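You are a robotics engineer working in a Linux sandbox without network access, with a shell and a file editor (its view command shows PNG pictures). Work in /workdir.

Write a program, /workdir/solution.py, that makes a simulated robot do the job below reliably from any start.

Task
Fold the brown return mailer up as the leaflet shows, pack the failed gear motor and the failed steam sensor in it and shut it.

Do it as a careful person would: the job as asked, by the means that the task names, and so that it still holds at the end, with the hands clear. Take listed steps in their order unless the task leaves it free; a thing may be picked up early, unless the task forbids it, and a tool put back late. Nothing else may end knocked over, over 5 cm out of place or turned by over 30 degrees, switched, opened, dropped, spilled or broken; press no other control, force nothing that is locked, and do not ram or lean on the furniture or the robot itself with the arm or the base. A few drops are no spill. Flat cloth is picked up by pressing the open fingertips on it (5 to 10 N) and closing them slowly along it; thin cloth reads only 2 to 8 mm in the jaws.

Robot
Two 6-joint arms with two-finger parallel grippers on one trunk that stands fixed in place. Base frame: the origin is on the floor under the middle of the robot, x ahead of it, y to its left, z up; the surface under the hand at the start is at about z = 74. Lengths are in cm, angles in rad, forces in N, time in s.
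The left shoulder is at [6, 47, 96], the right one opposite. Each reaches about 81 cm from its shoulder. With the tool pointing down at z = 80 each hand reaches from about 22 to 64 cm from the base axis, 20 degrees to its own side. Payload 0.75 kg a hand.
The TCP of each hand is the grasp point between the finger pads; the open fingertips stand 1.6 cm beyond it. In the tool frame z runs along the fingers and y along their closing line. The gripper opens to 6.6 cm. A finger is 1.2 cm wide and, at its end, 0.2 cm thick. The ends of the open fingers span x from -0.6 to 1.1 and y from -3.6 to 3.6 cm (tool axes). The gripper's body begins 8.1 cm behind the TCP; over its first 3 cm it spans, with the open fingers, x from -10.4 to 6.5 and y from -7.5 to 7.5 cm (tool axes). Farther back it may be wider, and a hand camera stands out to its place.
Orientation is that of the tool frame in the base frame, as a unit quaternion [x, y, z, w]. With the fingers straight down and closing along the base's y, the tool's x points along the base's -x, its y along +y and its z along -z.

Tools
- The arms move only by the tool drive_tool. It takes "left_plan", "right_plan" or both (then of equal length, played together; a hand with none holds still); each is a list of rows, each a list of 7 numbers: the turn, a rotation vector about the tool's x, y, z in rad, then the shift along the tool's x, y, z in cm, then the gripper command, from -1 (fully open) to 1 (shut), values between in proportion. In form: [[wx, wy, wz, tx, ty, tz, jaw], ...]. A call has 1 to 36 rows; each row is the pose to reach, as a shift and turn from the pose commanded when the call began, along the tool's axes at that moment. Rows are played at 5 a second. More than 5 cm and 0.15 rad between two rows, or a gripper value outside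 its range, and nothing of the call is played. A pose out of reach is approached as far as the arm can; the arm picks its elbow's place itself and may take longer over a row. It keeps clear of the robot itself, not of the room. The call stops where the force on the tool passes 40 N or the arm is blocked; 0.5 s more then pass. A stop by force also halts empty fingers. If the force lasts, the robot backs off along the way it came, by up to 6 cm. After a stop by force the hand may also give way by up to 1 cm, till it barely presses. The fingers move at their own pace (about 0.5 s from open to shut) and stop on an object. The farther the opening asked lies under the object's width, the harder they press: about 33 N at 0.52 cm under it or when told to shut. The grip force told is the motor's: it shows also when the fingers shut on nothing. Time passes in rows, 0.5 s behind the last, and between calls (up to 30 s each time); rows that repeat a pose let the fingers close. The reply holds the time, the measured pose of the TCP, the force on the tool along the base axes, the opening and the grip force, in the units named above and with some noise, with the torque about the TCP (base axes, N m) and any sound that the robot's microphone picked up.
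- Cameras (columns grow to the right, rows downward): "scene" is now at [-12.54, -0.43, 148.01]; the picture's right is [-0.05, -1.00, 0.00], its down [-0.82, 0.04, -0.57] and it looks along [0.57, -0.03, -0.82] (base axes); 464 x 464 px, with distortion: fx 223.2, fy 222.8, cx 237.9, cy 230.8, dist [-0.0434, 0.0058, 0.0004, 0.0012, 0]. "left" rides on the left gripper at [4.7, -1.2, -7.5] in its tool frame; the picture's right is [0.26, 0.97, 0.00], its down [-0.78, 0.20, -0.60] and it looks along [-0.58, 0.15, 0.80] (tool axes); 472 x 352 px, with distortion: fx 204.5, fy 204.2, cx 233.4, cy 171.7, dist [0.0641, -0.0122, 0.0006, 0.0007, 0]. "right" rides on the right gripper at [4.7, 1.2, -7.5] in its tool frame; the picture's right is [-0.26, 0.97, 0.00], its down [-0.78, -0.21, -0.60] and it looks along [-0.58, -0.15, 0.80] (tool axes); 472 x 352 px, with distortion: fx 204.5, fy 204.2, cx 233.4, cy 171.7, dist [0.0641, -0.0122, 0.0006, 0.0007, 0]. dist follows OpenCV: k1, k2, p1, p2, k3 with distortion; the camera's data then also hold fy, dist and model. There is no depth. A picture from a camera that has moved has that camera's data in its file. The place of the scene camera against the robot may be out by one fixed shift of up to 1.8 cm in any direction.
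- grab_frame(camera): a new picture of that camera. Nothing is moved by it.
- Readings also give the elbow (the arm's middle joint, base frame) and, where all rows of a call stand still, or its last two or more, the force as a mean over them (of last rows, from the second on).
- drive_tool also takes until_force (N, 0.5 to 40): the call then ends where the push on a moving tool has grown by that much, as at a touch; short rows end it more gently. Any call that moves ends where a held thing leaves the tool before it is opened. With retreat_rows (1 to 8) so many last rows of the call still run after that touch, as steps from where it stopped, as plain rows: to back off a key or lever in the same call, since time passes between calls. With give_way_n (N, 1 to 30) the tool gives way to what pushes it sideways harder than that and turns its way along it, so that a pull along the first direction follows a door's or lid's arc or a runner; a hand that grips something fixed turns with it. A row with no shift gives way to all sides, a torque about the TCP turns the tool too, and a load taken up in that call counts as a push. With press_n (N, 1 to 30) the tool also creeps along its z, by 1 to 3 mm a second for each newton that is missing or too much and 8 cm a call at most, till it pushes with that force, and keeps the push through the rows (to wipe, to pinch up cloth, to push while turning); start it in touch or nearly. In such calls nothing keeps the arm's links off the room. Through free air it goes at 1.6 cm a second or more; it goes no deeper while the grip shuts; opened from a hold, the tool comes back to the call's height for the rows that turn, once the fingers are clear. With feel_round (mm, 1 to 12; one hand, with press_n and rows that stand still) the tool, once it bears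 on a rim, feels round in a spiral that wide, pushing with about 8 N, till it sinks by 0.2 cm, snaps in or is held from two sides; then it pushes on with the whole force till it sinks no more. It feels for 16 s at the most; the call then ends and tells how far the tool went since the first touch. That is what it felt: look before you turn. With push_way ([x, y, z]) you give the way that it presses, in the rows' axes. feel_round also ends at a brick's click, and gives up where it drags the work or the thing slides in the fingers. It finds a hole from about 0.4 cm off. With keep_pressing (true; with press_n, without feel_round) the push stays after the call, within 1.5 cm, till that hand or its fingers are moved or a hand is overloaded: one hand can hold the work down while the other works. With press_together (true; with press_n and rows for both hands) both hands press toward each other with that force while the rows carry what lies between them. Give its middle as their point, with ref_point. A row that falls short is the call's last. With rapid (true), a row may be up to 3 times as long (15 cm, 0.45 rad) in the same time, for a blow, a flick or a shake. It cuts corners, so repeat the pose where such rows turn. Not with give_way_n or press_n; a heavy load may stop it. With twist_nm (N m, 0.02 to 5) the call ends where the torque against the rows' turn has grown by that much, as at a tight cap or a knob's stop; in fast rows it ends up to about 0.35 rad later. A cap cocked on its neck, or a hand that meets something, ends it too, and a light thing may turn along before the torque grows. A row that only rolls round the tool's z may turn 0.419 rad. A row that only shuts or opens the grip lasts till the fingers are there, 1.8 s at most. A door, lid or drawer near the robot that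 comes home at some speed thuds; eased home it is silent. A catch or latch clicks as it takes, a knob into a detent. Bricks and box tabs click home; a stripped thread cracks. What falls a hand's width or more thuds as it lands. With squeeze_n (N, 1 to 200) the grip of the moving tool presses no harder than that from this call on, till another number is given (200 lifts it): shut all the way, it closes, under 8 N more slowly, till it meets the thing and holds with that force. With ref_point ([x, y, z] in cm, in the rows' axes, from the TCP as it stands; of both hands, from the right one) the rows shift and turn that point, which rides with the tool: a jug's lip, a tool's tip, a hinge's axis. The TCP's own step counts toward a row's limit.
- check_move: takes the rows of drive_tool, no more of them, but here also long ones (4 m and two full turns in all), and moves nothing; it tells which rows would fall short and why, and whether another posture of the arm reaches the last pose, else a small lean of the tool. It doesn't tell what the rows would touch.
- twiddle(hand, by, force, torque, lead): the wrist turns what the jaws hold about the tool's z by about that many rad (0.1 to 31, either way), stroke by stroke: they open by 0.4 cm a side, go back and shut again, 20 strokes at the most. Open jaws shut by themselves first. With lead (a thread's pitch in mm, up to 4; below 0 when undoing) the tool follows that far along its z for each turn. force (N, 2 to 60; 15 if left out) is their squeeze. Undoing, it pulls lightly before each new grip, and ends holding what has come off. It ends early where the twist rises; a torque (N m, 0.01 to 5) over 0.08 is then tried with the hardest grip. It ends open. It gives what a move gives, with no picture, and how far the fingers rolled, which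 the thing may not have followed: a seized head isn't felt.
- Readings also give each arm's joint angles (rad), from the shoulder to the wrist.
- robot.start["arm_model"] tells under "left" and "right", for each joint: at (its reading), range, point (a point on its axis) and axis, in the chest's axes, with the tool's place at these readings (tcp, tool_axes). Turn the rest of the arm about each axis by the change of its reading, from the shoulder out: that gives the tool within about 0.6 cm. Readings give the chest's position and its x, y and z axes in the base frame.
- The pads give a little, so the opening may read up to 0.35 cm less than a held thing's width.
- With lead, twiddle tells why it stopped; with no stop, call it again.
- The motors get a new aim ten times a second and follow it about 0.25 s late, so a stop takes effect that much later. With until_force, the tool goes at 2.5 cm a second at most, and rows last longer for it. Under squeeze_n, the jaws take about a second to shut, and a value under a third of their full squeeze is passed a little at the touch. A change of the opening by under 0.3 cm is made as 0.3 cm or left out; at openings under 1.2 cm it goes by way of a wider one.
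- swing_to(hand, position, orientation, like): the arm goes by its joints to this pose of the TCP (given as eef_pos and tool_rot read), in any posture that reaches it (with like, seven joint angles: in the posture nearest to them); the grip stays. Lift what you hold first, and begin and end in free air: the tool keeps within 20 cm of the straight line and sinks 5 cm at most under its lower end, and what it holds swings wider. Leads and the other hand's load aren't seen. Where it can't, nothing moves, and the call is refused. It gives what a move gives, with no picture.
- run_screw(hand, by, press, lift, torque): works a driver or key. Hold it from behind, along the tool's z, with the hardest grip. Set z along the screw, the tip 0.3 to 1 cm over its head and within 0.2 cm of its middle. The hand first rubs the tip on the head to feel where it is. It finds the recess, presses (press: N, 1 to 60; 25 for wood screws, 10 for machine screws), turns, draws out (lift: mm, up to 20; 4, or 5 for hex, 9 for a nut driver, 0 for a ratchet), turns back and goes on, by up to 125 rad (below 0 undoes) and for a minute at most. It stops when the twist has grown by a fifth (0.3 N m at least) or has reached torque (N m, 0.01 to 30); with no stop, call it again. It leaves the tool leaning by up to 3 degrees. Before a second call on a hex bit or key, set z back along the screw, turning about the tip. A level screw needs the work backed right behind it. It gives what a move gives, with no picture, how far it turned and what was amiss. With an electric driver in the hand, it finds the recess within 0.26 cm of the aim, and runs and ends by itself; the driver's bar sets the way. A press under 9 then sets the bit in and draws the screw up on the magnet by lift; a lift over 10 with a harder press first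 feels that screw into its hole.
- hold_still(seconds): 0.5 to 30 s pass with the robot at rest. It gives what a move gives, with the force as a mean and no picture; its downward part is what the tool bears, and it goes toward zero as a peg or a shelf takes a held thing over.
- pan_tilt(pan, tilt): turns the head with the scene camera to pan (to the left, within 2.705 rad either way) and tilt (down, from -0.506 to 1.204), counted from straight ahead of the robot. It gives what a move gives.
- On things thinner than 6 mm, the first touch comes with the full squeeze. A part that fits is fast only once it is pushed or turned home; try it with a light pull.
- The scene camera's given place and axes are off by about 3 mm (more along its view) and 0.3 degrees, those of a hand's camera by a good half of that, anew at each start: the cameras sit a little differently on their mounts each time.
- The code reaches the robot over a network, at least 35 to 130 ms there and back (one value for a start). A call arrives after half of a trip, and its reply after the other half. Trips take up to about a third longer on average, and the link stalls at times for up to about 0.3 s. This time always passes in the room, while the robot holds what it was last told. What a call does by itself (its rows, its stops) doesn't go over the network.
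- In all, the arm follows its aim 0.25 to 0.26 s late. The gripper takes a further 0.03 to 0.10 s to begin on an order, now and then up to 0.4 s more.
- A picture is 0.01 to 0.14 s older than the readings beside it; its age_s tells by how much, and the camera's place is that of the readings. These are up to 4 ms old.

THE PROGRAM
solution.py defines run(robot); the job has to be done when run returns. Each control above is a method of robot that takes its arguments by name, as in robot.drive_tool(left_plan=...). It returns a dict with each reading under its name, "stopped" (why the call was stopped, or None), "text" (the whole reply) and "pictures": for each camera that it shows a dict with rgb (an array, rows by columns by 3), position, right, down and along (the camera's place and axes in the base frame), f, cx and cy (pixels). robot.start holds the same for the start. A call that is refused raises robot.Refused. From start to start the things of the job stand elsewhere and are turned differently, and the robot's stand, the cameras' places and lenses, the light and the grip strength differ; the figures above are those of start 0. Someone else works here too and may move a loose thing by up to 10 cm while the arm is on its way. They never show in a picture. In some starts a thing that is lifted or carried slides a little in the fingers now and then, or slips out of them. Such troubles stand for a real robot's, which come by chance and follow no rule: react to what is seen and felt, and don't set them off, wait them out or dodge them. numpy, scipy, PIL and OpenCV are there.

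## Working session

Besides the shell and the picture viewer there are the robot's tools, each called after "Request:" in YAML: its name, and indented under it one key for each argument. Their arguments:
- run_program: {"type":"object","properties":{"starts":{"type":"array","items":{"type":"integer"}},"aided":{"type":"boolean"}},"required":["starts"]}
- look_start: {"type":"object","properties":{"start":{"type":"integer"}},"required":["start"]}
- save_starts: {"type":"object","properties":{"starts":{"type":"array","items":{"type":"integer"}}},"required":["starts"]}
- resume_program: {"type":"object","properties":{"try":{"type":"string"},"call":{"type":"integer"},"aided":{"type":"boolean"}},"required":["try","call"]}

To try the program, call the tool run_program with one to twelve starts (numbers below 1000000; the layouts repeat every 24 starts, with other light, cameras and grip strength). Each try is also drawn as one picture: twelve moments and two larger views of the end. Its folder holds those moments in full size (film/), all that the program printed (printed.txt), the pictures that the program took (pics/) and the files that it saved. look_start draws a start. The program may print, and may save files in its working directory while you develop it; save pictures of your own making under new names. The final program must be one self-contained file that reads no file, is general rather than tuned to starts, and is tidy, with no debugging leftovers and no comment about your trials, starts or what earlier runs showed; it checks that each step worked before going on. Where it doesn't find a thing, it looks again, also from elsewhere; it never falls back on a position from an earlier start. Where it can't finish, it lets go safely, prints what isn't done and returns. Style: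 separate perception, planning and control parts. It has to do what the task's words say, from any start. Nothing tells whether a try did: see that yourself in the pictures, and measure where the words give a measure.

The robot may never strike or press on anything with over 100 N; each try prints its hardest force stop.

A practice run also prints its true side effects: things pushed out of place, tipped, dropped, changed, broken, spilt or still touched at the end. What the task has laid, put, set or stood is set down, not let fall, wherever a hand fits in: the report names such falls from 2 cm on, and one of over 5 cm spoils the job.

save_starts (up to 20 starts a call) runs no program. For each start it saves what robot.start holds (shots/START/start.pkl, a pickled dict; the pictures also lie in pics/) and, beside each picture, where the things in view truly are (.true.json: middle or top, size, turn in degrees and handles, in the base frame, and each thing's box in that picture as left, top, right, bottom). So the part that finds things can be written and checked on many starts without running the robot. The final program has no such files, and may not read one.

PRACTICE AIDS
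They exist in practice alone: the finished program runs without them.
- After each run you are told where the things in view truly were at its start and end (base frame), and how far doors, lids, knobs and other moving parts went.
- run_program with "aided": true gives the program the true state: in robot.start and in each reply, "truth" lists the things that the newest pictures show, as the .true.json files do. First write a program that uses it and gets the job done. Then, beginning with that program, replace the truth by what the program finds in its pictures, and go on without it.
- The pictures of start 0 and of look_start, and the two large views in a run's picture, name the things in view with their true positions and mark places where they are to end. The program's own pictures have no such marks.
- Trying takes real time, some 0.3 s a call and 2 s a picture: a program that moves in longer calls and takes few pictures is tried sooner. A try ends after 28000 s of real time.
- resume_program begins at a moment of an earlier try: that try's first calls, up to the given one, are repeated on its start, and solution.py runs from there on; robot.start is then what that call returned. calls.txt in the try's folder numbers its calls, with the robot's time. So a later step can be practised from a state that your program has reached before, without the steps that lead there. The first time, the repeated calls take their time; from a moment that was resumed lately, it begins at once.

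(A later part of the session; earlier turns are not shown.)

```bash
cd /workdir; cat dev/model.py; cat dev/hx.py; cat solution.py
```

```text
from ctl import *

MID = 0.15


def both_sides(half):
    return [(-x, y) for x, y in half[::-1]] + half


def build_panels():
    """Each panel of the flat blank: its parent, a point on its crease, the crease's direction, its outline."""
    panels = {
        "floor": (None, None, None, both_sides([(8.33, -4.9), (8.33, 4.9)])),
        "front": ("floor", (0, -4.9), (-1, 0), both_sides([(8, -4.9), (8, -10.7)])),
        "back": ("floor", (0, 4.9), (1, 0), both_sides([(8, 4.9), (8, 10.68)])),
        "lid": ("back", (0, 10.68), (1, 0), both_sides([(7.2, 10.68), (7.2, 20.18)])),
        "flap": ("lid", (0, 20.18), (1, 0), both_sides([(6.6, 20.18), (6.6, 23.4), (6.2, 24.5), (5, 25.3)])),
    }
    ear = [(8, 5.4), (12.4, 5.4), (12.4, 8.9), (10, 10.3), (8, 10.5)]
    wing = [(7.2, 11), (8.3, 11.25), (9.2, 11.8), (10, 12.5), (11, 13.7), (11.85, 15), (11.85, 17.9), (7.2, 19.5)]
    for hand, side in SIDE.items():
        for name, parent, outline in [
                ("front ear", "front", [(x, -y) for x, y in ear]),
                ("back ear", "back", ear),
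                ("wing", "lid", wing),
                ("outer", "floor", [(8.33, -5), (14.14, -5), (14.14, 5), (8.33, 5)]),
                ("top", hand + " outer", [(14.14, -4.65), (14.81, -4.65), (14.81, 4.65), (14.14, 4.65)]),
                ("inner", hand + " top", [(14.81, -4.6), (20.35, -4.35), (20.35, 4.35), (14.81, 4.6)])]:
            outline = [(side * x, y) for x, y in outline]
            panels[f"{hand} {name}"] = (parent, (outline[0][0], 0), (0, -side), outline)
    return panels


PANELS = build_panels()


def panel_frames(angles):
    """The motion (turn, shift) that takes each panel from the flat blank to its place at these crease angles."""
    frames = {"floor": (np.eye(3), np.zeros(3))}
    for name, (parent, point, direction, _) in PANELS.items():
        if parent:
            R0, t0 = frames[parent]
            R = R0 @ from_rotvec(vec(*direction, 0) * np.radians(angles.get(name, 0)))
            frames[name] = (R, t0 + (R0 - R) @ vec(*point, MID))
    return frames
"""dev harness"""
import sys,os,pickle,glob,copy,builtins,traceback
from ctl import *
import lib
from lib import SH,hand_pts,HAND_BODY0
np.set_printoptions(precision=2,suppress=True,linewidth=200)
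_log=open('log.txt','a',buffering=1) if 'runs' in os.getcwd() else None
def print(*a,**k): builtins.print(*a,**k,file=_log)
DRY=False;WATCH=os.environ.get('W');DN=-UP;L,R_=LEFT,RIGHT;LO=(0,0,-1)
CAL={23:([-0.49,-0.26,0.02,1.84,0.11,-1.76],[1.12,0.14,-0.24,-1.98,-0.79,-1.09]),1:([-0.7,-0.71,0.7,3.23,-1.63,-0.77],[2.19,0.47,-0.5,-6.13,-0.12,-0.72]),2:([0.1,-0.3,0.16,1.01,-0.7,2.62],[-0.01,-0.01,0.36,1.49,-1.8,-1.11])}
def key(r): return (round(r['time'],2),tuple(r['left_eef_pos']),tuple(r['right_eef_pos']))
def find_snap(start,k):
    best=None
    for f in sorted(glob.glob(f'/workdir/tmp/snaps/{start}_*.pkl'),key=os.path.getmtime):
        t=float(f.split('_')[-1][:-4])
        if abs(t-k[0])>1.5: continue
        for kk,v in pickle.load(open(f,'rb')).items():
            d=abs(kk[0]-k[0])*0.3+np.linalg.norm(np.r_[kk[1],kk[2]]-np.r_[k[1],k[2]])
            if best is None or d<=best[0]: best=(d,v,kk)
    print('snap',k,best[2],best[1][1])
    return best[1]
class Dev(Hands):
    def __init__(s,robot,start=23):
        s.robot=robot;s.last=robot.start;s.snaps={};s.th={};s.n=0;s.depth=0;s.shots=[];s.mem={}
        f=f'/workdir/tmp/snaps/{start}_{robot.start["time"]:.2f}.pkl';s.start=start
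        if robot.start['time']>0:
            s.arms,s.n,s.th,s.mem=find_snap(start,key(robot.start))
            for a in s.arms.values(): a.read(robot.start)
        else:
            super().__init__(robot)
            if start in CAL:
                for h,o in zip((LEFT,RIGHT),CAL[start]): s[h].offset=np.radians(o);s[h].rebase()
        s.note(robot.start)
    def snap(s):
        if DRY or s.depth: return
        f=f'/workdir/tmp/snaps/{s.start}_{s.last["time"]:.2f}.pkl';d=pickle.load(open(f,'rb')) if os.path.exists(f) else {}
        d[key(s.last)]=(s.arms,getattr(s,'nlast',s.n),s.th,s.mem);pickle.dump(d,open(f,'wb'))
    def note(s,r):
        s.fresh={}
        for t in r.get('truth') or []: s.fresh[t['name']]=s.th[t['name']]=t
    def call(s,tool,**k):
        r=super().call(tool,**k);s.n+=1;s.note(r)
        if 'left_eef_pos' in r and tool!='grab_frame':s.last=r;s.nlast=s.n
        ex=[l for l in r['text'].split('\n') if l and not l.startswith(('time','left_','right_','chest','head pan','left joints','right joints','taken','stops so far'))]
        if ex:print('  !!',s.n,ex)
        return r
    def _wrap(name):
        def f(s,*a,**k):
            s.snap()
            if DRY and WATCH and not s.depth and name in('move','reach'):s.watch(a[0])
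            s.depth+=1
            try:r=getattr(Hands,name)(s,*a,**k)
            finally:s.depth-=1
            s.snap();return r
        return f
    move,reach,press,wait,swing=map(_wrap,('move','reach','press','wait','swing'))
    def angles(s):
        o={}
        for k in SH:
            n='brown return mailer '+k
            if n in s.th: o[k.replace('wall ','').replace(' wall','').replace('lid wing','wing').replace('tuck ','')]=s.th[n]['now']
        return {**o,**s.mem.get('assume',{})}
    def watch(s,paths,lim=0.3):
        import clr
        A=s.angles()
        for h,p in paths.items():
            S=s.st(h);cur=s[h].goal;worst={}
            for i,g in enumerate([p] if isinstance(p,Goal) else p):
                n=int(np.linalg.norm(g.p-cur.p)/1.5)+1
                for k in range(1,n+1):
                    x=between(cur,g,k/n)
                    for d,nm in clr.gap(x,S,A,('floor',))[:5]+[(clr.hh(x,s[OTHER[h]].goal)-2.5,'HAND'),(clr.plat(x)-1.5,'PLAT'),(clr.low(x)-0.5,'TABLE')]:
                        if d<worst.get(nm,(lim,))[0]:worst[nm]=(d,i+k/n)
                cur=g
            if worst:builtins.print(f'   watch {s.n+1} {h}:',' '.join(f'{nm}:{d:.1f}@{u:.1f}' for nm,(d,u) in worst.items()))
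    def pic(s,*cs):
        for c in cs or ('scene',):
            r=s.call('grab_frame',camera=c);s.snap()
    def box(s):
        m=s.th['brown return mailer'];return vec(*m['centre'][:2],74),turn(UP,m['yaw'])
    def st(s,h,side=None): return Stance(h,*s.box(),side)
    def ang(s,k):
        n='brown return mailer '+{v:a for a,v in SH.items()}[k]
        return s.th[n]['now'] if n in s.th else np.nan
    def show(s,tag='',hands=(),keys=None,finger=None):
        m=s.th['brown return mailer'];o=f"[{s.n}] {tag} {m['centre']} {m['yaw']} t{m['tilt']} "
        o+=' '.join(f"{v}={s.th['brown return mailer '+k]['now']:.0f}"+('' if 'brown return mailer '+k in s.fresh else '?') for k,v in SH.items() if 'brown return mailer '+k in s.th and (v in keys.split() if keys else abs(s.th['brown return mailer '+k]['now'])>1))
        for h in ([hands] if isinstance(hands,str) else hands):
            S=s.st(h);o+=f" | {h[0]} tip{S.tip(s[h],finger)} F{(S.mirror*(S.axes.T@s[h].force)).round(0)} w{s[h].width} g{s.last[h+'_grip_force']:.0f}"
        print(o)
import sys; sys.path.insert(0,'/workdir/dev')
from ops import *
def run(robot):
    b=Dev(robot,23);b.mem['assume']={}
    roll(b,R_);leave_wall(b,R_);release(b,L);grip_lid(b,R_,85,HOME(R_,39,0,-102));side_wall(b,L);release(b,R_);b.pic('scene',L,R_)
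```

```bash
cd /workdir; sed -n 1,270p dev/ops.py
```

```text
from hx import *
import hx
def sind(a): return np.sin(np.radians(a))
def cosd(a): return np.cos(np.radians(a))
def lift_edge(b,h,at,out,aim,pitch=88,angle=25,N=16,sq=9,step=0.23):
    """inner tip at `at` (x,y), outer finger toward `out`"""
    IN=tuple(-np.array(out));sg=np.sign(out[0]*sind(aim)+out[1]*cosd(aim))
    z0=0.32+0.95*max(0,cosd(pitch))
    def G(tilt,z=z0,w=6.6,cmd=None):
        g=S((*at,z),(aim,pitch,0,sg*tilt),w,IN);return replace(g,opening=w if cmd is None else cmd)
    def sh(t): T=b.st(h);b.show(t+f' in{T.tip(b[h],IN)} out{T.tip(b[h],out)} w{b[h].width} t{b.last["time"]}')
    for attempt in range(3):
        S=b.st(h)
        b.reach({h:[G(-2,4),G(-2,z0+0.8)]},tries=2);b.move({h:G(-2,z0+0.05)},step=0.3)
        b.press(h,DN,N,rows=6,keep_pressing=True)
        for i in range(3):
            e=step-(S.tip(b[h],IN)[2]-S.tip(b[h],out)[2])
            if abs(e)<0.03:break
            b.press(h,DN,N,path=[G(0)]+[G(-np.degrees(e/6.6))]*2,keep_pressing=True)
        b.press(h,DN,N,path=[G(0),G(0,cmd=0)],squeeze_n=sq,keep_pressing=True);sh('squeeze')
        w=b[h].width
        b.press(h,DN,N,path=[G(14*k/4,w=w,cmd=0) for k in range(5)],keep_pressing=True);sh('tilt')
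        if hx.DRY or b[h].width>w-0.4:break
        let_go(b,h)
    else: raise Trouble('no lift')
    b.press(h,DN,N,path=[G(14+(angle-14)*k/3,w=w,cmd=0) for k in range(4)],keep_pressing=True);sh('tilt')
    let_go(b,h);sh('let go')
def let_go(b,h,up=3,w=6.6):
    b[h].rebase();p=b[h].pose();z=p.R[:,2];w0=b[h].width;rise=abs(p.R[2,1])*(w-w0)/2
    b.move({h:[replace(p,opening=w).shifted(UP*(0.5+rise)),replace(p,opening=w).shifted(UP*(up+rise)-z)]},step=1.0,squeeze_n=200)
def wall_grip(S,s,th,X=10,r=4.2,beta=55,w=0,back=0):
    return S((X+back*cosd(beta),s*(4.9+(r+back*sind(beta))*cosd(th)),0.15+(r+back*sind(beta))*sind(th)),(0,beta,0,s*(th-90)),w)
def park(b,h):
    return b.st(h)((20,0,16),(20,80,0,0),6.6)
def hold(b,h,at,att,N=17,via=(4,0,8)):
    S=b.st(h);z0=0.32+0.95*cosd(att[1])*abs(cosd(att[2]))
    b.reach({h:[S(vec(*at,z0)+via,att),S((*at,z0+0.8),att)]},tries=1,within=0.3);b.move({h:S((*at,z0+0.05),att)},step=0.3)
    b.press(h,DN,N,rows=6,keep_pressing=True);b.show('hold',h)
def unhold(b,h,by=(6,0,8)):
    S=b.st(h);b[h].rebase();p=b[h].pose();b.move({h:[p.shifted(UP*1.0),p.shifted(S.way(*by))]})


def HOME(h,x=33.5,y=0,yaw=-90,side=None): return Stance(h,vec(x,y,74),turn(UP,yaw),side)
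def front_wall(b,h):
    o=OTHER[h];X=2.8;OUT=(0,-1,0);att=(0,78,0,4);be=78
    lift_edge(b,h,(X,-4.35),OUT,0,angle=30,sq=10);S=b.st(h)
    b.move({h:S((X,-11.4,3),att,6.6,OUT),o:b.st(o)((8,2.4,9),(-10,55,0,0))})
    hold(b,o,(3,2.4),(-10,55,0,0),20)
    b.reach({h:S((X,-11.2,1.0),att,6.6,OUT)},tries=1);b.move({h:S((X,-11.1,0.45),att,6.6,OUT)},step=0.4);b.show('behind',h,finger=OUT)
    b.press(h,S.way(0,1,0),3.5,rows=7);b.show('in',h,finger=OUT)
    for i in range(6):
        z=S.tip(b[h],OUT)[2]
        if z>3.9 or (hx.DRY and i>2):break
        b.press(h,S.way(0,1,0),3.5,rows=8,shift=UP*min(2.2,4.9-z));b.show('up',h,finger=OUT)
    S=b.st(h);G=lambda th,w=0,back=0,r=3.8:wall_grip(S,-1,th,X,r,be,w,back);f=S.way(0,1,0)
    b.move({h:[S((X,-6.2,4.2),(0,be,0,0),2.5,OUT).pushing(f),G(85,1.0),G(85,0)]},step=0.5);b.show('pinch',h)
    b.reach({h:G(85)},tries=0)
    unhold(b,o);b.move({o:park(b,o)});b.show('alone',h)
    S=HOME(h);b.reach({h:G(85)},tries=1);b.show('home',h);th=85
    for a in(115,130,140):
        b.move({h:[G(x).pushing(DN*5) for x in np.linspace(th,a,int(a-th)//4+1)[1:]]});th=a;b.show(f'fold {a}',h)
    b.wait(3);b.pic('scene');b.show('held',h)
    b.move({h:[G(x) for x in np.arange(138,80,-4)]});b.show('back',h)
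    b.move({h:[G(82,3),G(82,3,5)]},step=1.5);b.show('free',h)
    b.move({h:S((12,0,12),(45,85,0,0),6.6)});b.pic('scene');b.show('free',h)
def ear_grip(S,th,e,p,a,s,w=0,off=0.0,back=0):
    """rear pad (or the middle, w=0) on the back ear: a beyond its crease, s up the wall, fingers p from the ear's length"""
    up=vec(0,cosd(th),sind(th));n=vec(0,-sind(th),cosd(th));X=vec(1,0,0)
    out=cosd(e)*X+sind(e)*n;m=cosd(e)*n-sind(e)*X
    tip=vec(8,4.9,0.15)+a*out+s*up+(w/2-off)*m;z=-(cosd(p)*out+sind(p)*up);tip=tip-back*z
    z=S.way(*z);y=S.way(*-m)*(1 if S.hand==LEFT else -1);R=np.c_[np.cross(y,z),y,z]
    return Goal(S.origin+S.way(*tip)-TIP_AHEAD*z,R,w)
def back_wall(b,h,stage=0):
    o=OTHER[h];S=b.st(h)
    if stage<1:
        b.move({h:S((14,4,18),(45,85,0,0),6.6)})
        b.swing(h,wall_grip(S,1,105,6.8,4.6,38,3,12),True);b.show('swung',h)
        hold(b,o,(0.3,-0.4),(20,66,-65,0),20,via=(1,0,10));S=b.st(h)
    P=[(0,40,0,.3,4.6,6.6),(10,38,0,0,4.6,6.6),(20,34,4,-.4,4.6,6),(35,27,10,-.8,4.5,5),(50,16,18,-1,4.4,4),(65,5,32,-1.2,4.2,3)]
    G=[ear_grip(S,*p) for p in P]
    b.move({h:[ear_grip(S,60,10,38,4,5,3,back=6).shifted(UP*3),ear_grip(S,30,30,20,4,4,5,back=3).shifted(UP*4),G[0].shifted(S.way(5.5,-1,4))]})
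    b.reach({h:G[0].shifted(S.way(5,-1,1))},tries=1);b.show('ready',h,finger=LO)
    b.move({h:G[0].shifted(S.way(4.8,-1,0.15))},step=0.4);b.show('down',h,finger=LO)
    b.move({h:G[0].shifted(S.way(2,-0.3,0.1))},step=0.6);b.show('under',h,finger=LO)
    b.move({h:G[0].shifted(S.way(0,0,0.1)).pushing(S.way(-1.5,0,0))},step=0.6);b.show('under',h,finger=LO)
    for p,g in zip(P[1:],G[1:]):
        b.move({h:g.pushing(S.way(-2,-sind(p[0])*3,cosd(p[0])*3))},step=1);b.show(f'sweep {p[0]}',h,finger=(0,1,-1))
    W=lambda th,w=0,back=0:ear_grip(S,th,0,40,-1.2,4.2,w,back=back)
    b.move({h:[W(65,1.0).pushing(S.way(0,-2,1)),W(65).pushing(S.way(0,-2,1))]},step=0.5);b.show('pinch',h);b.pic('scene')
    unhold(b,o,(3,-1,3));b.move({o:park(b,o)});b.show('alone',h);th=65
    for a in(90,115,130,138):
        b.move({h:[W(x).pushing(DN*(5 if x>85 else 2)) for x in np.linspace(th,a,int(a-th)//4+1)[1:]]});th=a;b.show(f'fold {a}',h)
    b.wait(3);b.pic('scene');b.show('held',h)
    b.move({h:[W(x) for x in np.arange(136,80,-4)]});b.show('back',h)
    b.move({h:[W(82,3),W(82,3,7)]},step=1.5);b.pic('scene');b.show('free',h)
def span(S,upper,lower,Y,roll,bank=0):
    """tips at two (X,z) points of the cross-section"""
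    d=vec(*lower)-vec(*upper);pitch=np.degrees(np.arctan2(d[0],-d[1]));m=(vec(*lower)+vec(*upper))/2
    return S((m[0],Y,m[1]),(0,pitch,roll,bank),np.linalg.norm(d))
def ear_pt(sg,th,e,a,s,d):
    up=vec(0,sg*cosd(th),sind(th));n=vec(0,-sg*sind(th),cosd(th));X=vec(1,0,0)
    return vec(8,sg*4.9,0.15)+a*(cosd(e)*X+sind(e)*n)+s*up-d*(cosd(e)*n-sind(e)*X)
def grip_front(b,h,X=2.2,be=53,r=3.9):
    S=b.st(h);th=b.ang('F') if not hx.DRY else 78
    G=lambda th,w=0,back=0:wall_grip(S,-1,th,X,r,be,w,back)
    sh=S.way(0,-r*(cosd(th)-cosd(88)),0)
    b.reach({h:[G(88,3.5,10).shifted(sh),G(88,3.5,3.5).shifted(sh)]},tries=1,within=0.3);b.reach({h:G(88,3.5).shifted(sh)},tries=1,within=0.2);b.move({h:[G(88).shifted(sh)]*2});b.show('grip',h)
    S=HOME(h,35);b.move({h:b[h].goal.shifted(UP*0.6)});b.reach({h:G(88).shifted(UP*0.6)},tries=1,within=0.2);b.move({h:G(88)});b.show('home',h)
    b.mem['grip']=G(88)
def bear(b,h,N=10):
    b.press(h,DN,N,rows=6,keep_pressing=True);b.show('bear',h)
def release_front(b,h):
    b[h].rebase();b.reach({h:b[h].pose().shifted(UP*0.1)},tries=0);p=replace(b[h].pose(),opening=3.5);S=b.st(h)
    b.move({h:[p,p,p.shifted(S.way(1.5,0,5)),park(b,h)]});b.show('released',h)
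def ears(b,h):
    S=b.st(h);att=(0,40,-90,0)
    for sg,th in((1,77),(-1,88)):
        G=lambda e,d=0.7,a=3.2:S(ear_pt(sg,th,e,a,2.8,d),att)
        b.move({h:[S((16,sg*7,8),att)]});b.reach({h:[G(0,1.6,6.5),G(0,1.6)]},tries=1,within=0.3);b.show('ear',h)
        for a0,a1 in((0,90),(90,125),(125,138)):
            b.move({h:[G(e).pushing((1+e/70)*unit(G(e+1).p-G(e).p)) for e in np.linspace(a0,a1,(a1-a0)//10+1)[1:]]},step=0.7);b.show(f'ear {a1}',h)
        b.move({h:[G(120),G(100),G(80,1,3.5),G(80,4,3.5).shifted(UP*2)]},step=1.5);b.show('off',h)
    b.move({h:S((16,0,8),att)});b.pic('scene');b.show('ears',h)
def ear(b,h,sg,e0=0):
    S=b.st(h);att=(0,40,-90,0)
    th=(lambda e:88) if sg<0 else (lambda e:np.interp(e,(90,150),(77,64)))
    G=lambda e,d=0.7,a=3.2:S(ear_pt(sg,th(e),e,a,2.2,d),att)
    b.move({h:G(e0,1.6,3.2).shifted(S.way(5,0,3))});b.reach({h:G(e0,1.6)},tries=1,within=0.3);b.show('ear',h)
    for a0,a1 in((e0,120),(120,145 if sg>0 else 138)):
        b.move({h:[G(e).pushing((1+e/70)*unit(G(e+1).p-G(e).p)) for e in np.linspace(a0,a1,(a1-a0)//10+1)[1:]]},step=0.7);b.show(f'ear {a1}',h)
    b.move({h:[G(120),G(100),G(80,1,3.5),G(80,4,3.5).shifted(UP*2)]},step=1.5);b.show('off',h)
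def straighten(b,h):
    S=b.st(h);att=(-22,20,-90,0);G=lambda x,y,z:S((x,y,z),att)
    b.move({h:[G(18,12,10),G(13,14.5,9.5),G(6,12.5,9)]});b.show('behind',h)
    b.move({h:G(6,3.6,9.5).pushing(S.way(0,-2,0))},step=1);b.show('pushed',h)
    b.move({h:[G(6,9.5,9.3)]},step=0.5);b.move({h:[G(13,12.5,9.5),G(18,10,10)]});b.show('straight',h)
def raise_side(b,h):
    o=OTHER[h];S=b.st(h);Y=-1;att=(0,40,-90,0);G=lambda x,z,y=Y:S((x,y,z),att)
    b.move({h:G(23,5)});b[o].rebase();g=b.mem['grip'];b.reach({o:g.shifted(UP*3)},tries=1);b.show('lifted',o)
    b.reach({h:G(21.5,1.0)},tries=1);b.move({h:[G(21,0.6),G(19.0,0.6)]},step=0.5);b.show('under',h);b.pic('scene',h)
    b.move({h:G(18.7,1.5),o:g},step=0.5);b.show('down',h);bear(b,o)
    for x,z in((17.4,4.5),(15,7.3),(11.8,9.0),(8.3,9.3)):
        b.move({h:G(x,z)},step=1);b.show(f'up {x}',h)
def roll(b,h,first=0):
    S=b.st(h);Y=-1;f=S.way(-2,0,0)
    for u,l,bank in[((6.3,9.0),(10.3,4.3),0),((4.4,8.0),(8.5,3.1),0),((3.8,6.2),(8.5,3),0),((3.9,4.6),(8.5,3),4),((4.7,3.2),(8.5,2.8),8),((6.1,2.3),(8.5,2.2),8)][first:]:
        b.move({h:span(S,u,l,Y,-90,bank).pushing(f)},step=0.5);b.show(f'roll {u}',h,finger=(-1,0,0))
    b.pic('scene');g=span(S,(7.3,1.9),(8.5,1.9),Y,-90,8)
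    b.move({h:[replace(g,opening=1.6).pushing(DN*3)]*2});b.show('near',h)
    b.move({h:[replace(g,opening=0).pushing(DN*3)]*3});b.show('click',h)
    b.move({h:[replace(g,opening=0).pushing(DN*15)]*3});b.show('down',h)
    b.move({h:[replace(g,opening=0)]*2+[replace(g,opening=3)]*3});b.show('open',h)
    b.move({h:[span(S,(6,4.5),(9.2,4),Y,-90,4),span(S,(6.3,7.2),(9.5,5.6),Y,-90),S((18,-1,12),(0,65,-90,0),3)]});b.pic('scene');b.show('free',h)
def grip_lid(b,h,X=5.8,be=30,r=7.3,to=93):
    S=b.st(h);th=b.ang('B')
    G=lambda th,w=0,back=0:wall_grip(S,1,th,X,r,be,w,back)
    b.reach({h:[G(th,3.5,13),G(th,3.5,7.5)]},tries=1,within=0.3);b.reach({h:G(th,3.5)},tries=1,within=0.2);b.move({h:[G(th)]*2});b.show('grip',h)
    b.move({h:[G(x) for x in np.linspace(th,to,7)[1:]]});b.reach({h:G(to)},tries=1);b.show('upright',h)
    b.mem['grip']=G(to);b.mem['assume']={'back':90}
def raise_side(b,h,Y=-1):
    o=OTHER[h];S=b.st(h);att=(0,40,-90,0);G=lambda x,z,y=Y:S((x,y,z),att)
    b.move({h:G(23,5)});b[o].rebase();g=b.mem['grip'];b.reach({o:g.shifted(UP*3)},tries=1);b.show('lifted',o)
    b.reach({h:G(21.5,1.0)},tries=1);b.move({h:[G(21,0.6),G(19.0,0.6)]},step=0.5);b.show('under',h);b.pic('scene',h)
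    b.move({h:G(18.7,1.5),o:g},step=0.5);b.show('down',o);bear(b,o)
    for x,z in((17.4,4.5),(15,7.3),(11.8,9.0),(8.3,9.3)):
        b.move({h:G(x,z)},step=1);b.show(f'up {x}',h)
def go(b,paths,**k):
    for i in range(3):
        if not b.move(paths,**k):return
def roll(b,h,Y=-0.8,first=0):
    S=b.st(h);f=S.way(-2,0,0)
    for u,l,bank in[((6.3,9.0),(10.3,4.3),0),((4.4,8.0),(8.5,3.2),0),((3.8,6.2),(8.5,3.2),4),((3.9,4.8),(8.5,3.3),14),((4.8,3.7),(8.5,3.3),24),((6.1,3.3),(8.5,3.3),26),((7.1,3.3),(8.5,3.3),26)][first:]:
        go(b,{h:span(S,u,l,Y,-90,bank).pushing(f)},step=0.5);b.show(f'roll {u}',h,finger=(-1,0,0))
    g=replace(span(S,(7.5,3.3),(8.5,3.3),Y,-90,26),opening=0)
    go(b,{h:[g]*3});b.show('click',h);b.pic('scene')
    go(b,{h:[replace(g,opening=3)]*3});b.show('open',h)
def ear(b,h,sg,e0=0,th=88,to=140):
    S=b.st(h);att=(0,40,-90,0)
    G=lambda e,d=0.7,a=3.2:S(ear_pt(sg,th,e,a,2.2,d),att)
    b.move({h:G(e0,1.6,3.2).shifted(S.way(5,0,3))});b.reach({h:G(e0,1.6)},tries=1,within=0.3);b.show('ear',h)
    for a0,a1 in((e0,120),(120,to)):
        b.move({h:[G(e).pushing((1+e/70)*unit(G(e+1).p-G(e).p)) for e in np.linspace(a0,a1,(a1-a0)//10+1)[1:]]},step=0.7);b.show(f'ear {a1}',h)
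    b.move({h:[G(120),G(100),G(80,1,3.5),G(80,4,3.5).shifted(UP*2)]},step=1.5);b.show('off',h)
def lid_pose(S,B,lean=0,w=0,back=0,X=5.6,be=30,up=0.9):
    th=B-lean;r=up+back*sind(be)
    return S((X+back*cosd(be),4.9+5.78*cosd(B)+r*cosd(th),0.15+5.78*sind(B)+r*sind(th)),(0,be,0,th-90),w)
def grip_lid(b,h,to=80):
    S=b.st(h);th=b.ang('B');G=lambda th,w=0,back=0:lid_pose(S,th,0,w,back)
    b.reach({h:[G(th,3.5,13),G(th,3.5,7.5)]},tries=1,within=0.3);b.reach({h:G(th,3.5)},tries=1,within=0.2);b.move({h:[G(th)]*2});b.show('grip',h)
    b.move({h:[G(x) for x in np.linspace(th,to,4)[1:]]});b.reach({h:G(to)},tries=1);b.show('upright',h)
    b.mem['grip']=G(to)
def span3(S,U,Lw,aim):
    """upper and lower fingertip, fingers pointing along aim"""
    U,Lw=vec(*U),vec(*Lw);c=unit(Lw-U);hz=vec(-cosd(aim),sind(aim),0)
    p=np.arctan2(-(hz@c),-c[2]);z=S.way(*(hz*np.cos(p)-UP*np.sin(p)));y=S.way(*c)
    y*=np.sign(y@S.orientation(0,45,-90)[:,1]);R=np.c_[np.cross(y,z),y,z]
    return Goal(S.origin+S.way(*(U+Lw)/2)-TIP_AHEAD*z,R,np.linalg.norm(Lw-U))
def raise_side(b,h,Y=-1):
    o=OTHER[h];S=b.st(h);att=(0,40,-90,0);G=lambda x,z,y=Y:S((x,y,z),att)
    b.move({h:G(23,5)});b[o].rebase();g=b.mem['grip'];b.reach({o:g.shifted(UP*2)},tries=1);b.show('lifted',o)
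    b.reach({h:G(21.5,1.0)},tries=1);b.move({h:[G(21,0.6),G(19.0,0.6)]},step=0.5);b.show('under',h)
    b.move({h:G(18.5,1.5),o:g},step=0.5);b.move({o:g.pushing(DN*7)});b.show('down',o)
    b.move({h:[G(x,z) for x,z in((17.2,4.5),(14.8,7.2),(11.8,8.8),(8.5,9.2))]},step=1);b.show(f'up',h)
def square_back(b,o):
    S=b.st(o);f=DN*8
    b.move({o:[lid_pose(S,B,l).pushing(f+S.way(0,-k,0)) for B,l,k in((84,3,1),(92,10,2),(102,20,4))]},step=0.5);b.show('at stop',o)
    t=S.tip(b[o]);S2=Stance(o,S.origin+S.way(0,t[1]-(4.9+5.78*cosd(96)+0.9*cosd(82)),0),S.axes)
    b.move({o:lid_pose(S2,89,12).pushing(f+S.way(0,-1,0))},step=0.3);b.show('square',o)
    b.mem['assume']={'back':90,'lid':-12}
def corner(b,h):
    S=b.st(h);f=S.way(-2,0,0);fy=S.way(-1.5,2.5,0);u=(-1,0,1)
    P=[((7.0,-2.6,9.0),(10.5,-3.6,4.6),5,f),((6.6,-3.2,8.8),(9.3,-7.0,4.3),20,f),((6.3,-3.0,8.6),(7.3,-7.0,4.0),22,f),((6.2,-2.2,8.6),(7.3,-5.5,3.9),22,fy),
       ((4.8,-2.2,7.8),(7.3,-5.5,3.4),22,fy),((4.4,-2.6,6.2),(7.3,-5.5,2.8),20,fy),((4.6,-3.0,5.0),(7.3,-5.5,2.3),18,fy+DN*2),
       ((4.6,-3.2,5.0),(9.3,-5.8,2.3),8,f+DN*2),((4.5,-2.6,4.8),(9.2,-3.5,2.5),0,f+DN*2)]
    for U,Lw,a,F in P:
        go(b,{h:span3(S,U,Lw,a).pushing(F)},step=0.5);b.show(f'corner {U} {Lw} lower {S.tip(b[h],(1,-1,-1))}',h,finger=u)
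def roll(b,h,Y=-1.5,first=0):
    S=b.st(h);f=S.way(-2,0,0)
    for u,l,bank in[((4.3,4.3),(8.5,3.0),6),((5.0,3.3),(8.5,3.0),13),((6.1,2.9),(8.5,2.9),16),((7.1,2.8),(8.5,2.8),16)][first:]:
        go(b,{h:span(S,u,l,Y,-90,bank).pushing(f)},step=0.5);b.show(f'roll {u}',h,finger=(-1,0,0))
    g=replace(span(S,(7.5,2.8),(8.5,2.8),Y,-90,16),opening=0)
    go(b,{h:[g]*3});b.show('click',h);b.pic('scene')
    go(b,{h:[replace(g,opening=3)]*3});b.show('open',h)
def ear(b,h,sg,e0=0,th=88,to=142):
    S=b.st(h)
    G=lambda e,d=0.7,a=3.2:S(ear_pt(sg,th,e,a,2.2,d),(np.interp(e,(80,125),(0,18))*(sg>0),40,-90,0))
    b.move({h:G(e0,1.6,3.2).shifted(S.way(5,0,3))});b.reach({h:G(e0,1.6)},tries=1,within=0.3);b.show('ear',h)
    for a0,a1 in((e0,120),(120,to)):
        b.move({h:[G(e).pushing((1+e/70)*unit(G(e+1).p-G(e).p)) for e in np.linspace(a0,a1,(a1-a0)//10+1)[1:]]},step=0.7);b.show(f'ear {a1}',h)
    b.move({h:[G(120),G(100),G(80,1,3.5),G(80,4,3.5).shifted(UP*2)]},step=1.5);b.show('off',h)
def release_lid(b,h):
    b[h].rebase();p=replace(b[h].pose(),opening=2.5);S=b.st(h)
    b.move({h:[p,p,p.shifted(-8*p.R[:,2]),park(b,h)]});b.show('released',h)
def roll(b,h,Y=-1.5,first=0):
    S=b.st(h);f=S.way(-2,0,0)
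    for u,l,bank in[((4.3,4.3),(8.5,3.0),6),((5.0,3.3),(8.5,3.0),13),((6.2,2.9),(8.5,2.9),16)][first:]:
        go(b,{h:span(S,u,l,Y,-90,bank).pushing(f)},step=0.5);b.show(f'roll {u}',h,finger=(-1,0,0))
    g=b[h].goal
    b.press(h,DN,10,rows=5,keep_pressing=True);b.show('bear',h)
    b.press(h,DN,10,path=[g]+[replace(g,opening=w) for w in(1.9,1.5,1.2,0,0,0)],keep_pressing=True);b.show('click',h)
    leave_wall(b,h)
def leave_wall(b,h):
    b[h].rebase();p=replace(b[h].pose(),opening=2.5);S=b.st(h)
    go(b,{h:[p,p]});b.show('open',h);b.move({h:[p.shifted(UP*5),park(b,h)]});b.show('free',h)
# ---- packing and lid
def leave_wall(b,h):
    b[h].rebase();p=replace(b[h].pose(),opening=2.2);S=b.st(h)
    go(b,{h:[p,p]});b.move({h:[p.shifted(-6*p.R[:,2]),park(b,h)]});b.show('free',h)
def release_lid(b,h):
    S=b.st(h);b[h].rebase();t=S.tip(b[h]);b.reach({h:lid_pose(S,88,0,up=1.0)},tries=0);b.show('unloaded',h)
    b[h].rebase();p=replace(b[h].pose(),opening=2.5)
    b.move({h:[p,p,p.shifted(-8*p.R[:,2]+UP*2),park(b,h)]});b.show('released',h)
def pack(b,h,name,X,width):
    t=b.th[name];c=vec(*t['centre'][:2],74);S=b.st(h);att=(90,76,180,0)
    put=lambda z,w=0:S((X,0.2,z),att,w)
    yaw=0 if 'motor' in name else (t['yaw']-b.th['brown return mailer']['yaw']-90+90)%180-90
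    P=Stance(h,c,turn(UP,yaw)@S.axes);take=lambda z,w=6.6:P((0,0,z),att,w)
    b.swing(h,take(14),False);b.show('swung',h)
    b.reach({h:take(4)},tries=1);b.reach({h:take(0.55)},tries=1);b.move({h:[take(0.55,0)]*2});b.show('grip',h)
    b.move({h:[take(9.5,0),put(9.5)]});b.reach({h:put(9)},tries=1);b.reach({h:put(2.0)},tries=1);b.show('in',h)
    b.move({h:put(0.8)},step=0.4);b.show('down',h)
    b.move({h:[put(0.85,width+0.6)]*2});b.move({h:[put(10,width+0.6),S((22,0,14),att,width+0.6)]});b.show('out',h);print(b.th[name])
    b.swing(h,park(b,h),False)
def lid_pt(X,u,n,phi=0,B=88):
    return vec(X,4.9+5.78*cosd(B),0.15+5.78*sind(B))+u*vec(0,-sind(phi),cosd(phi))+n*vec(0,-cosd(phi),-sind(phi))
def wing(b,h,u=3.8,a=3.0):
    S=b.st(h);att=(0,25,0,0);fr=(0,-1,0)
    pt=lambda e,d:lid_pt(7.2+a*cosd(e)+d*sind(e),u,a*sind(e)-d*cosd(e))
    G=lambda e,d=0.3,w=6.6:S(pt(e,d),att,w,fr)
    b.reach({h:[G(0,2.5).shifted(S.way(6,0,3)),G(0,2.0)]},tries=1,within=0.3);b.show('wing',h,finger=fr)
```

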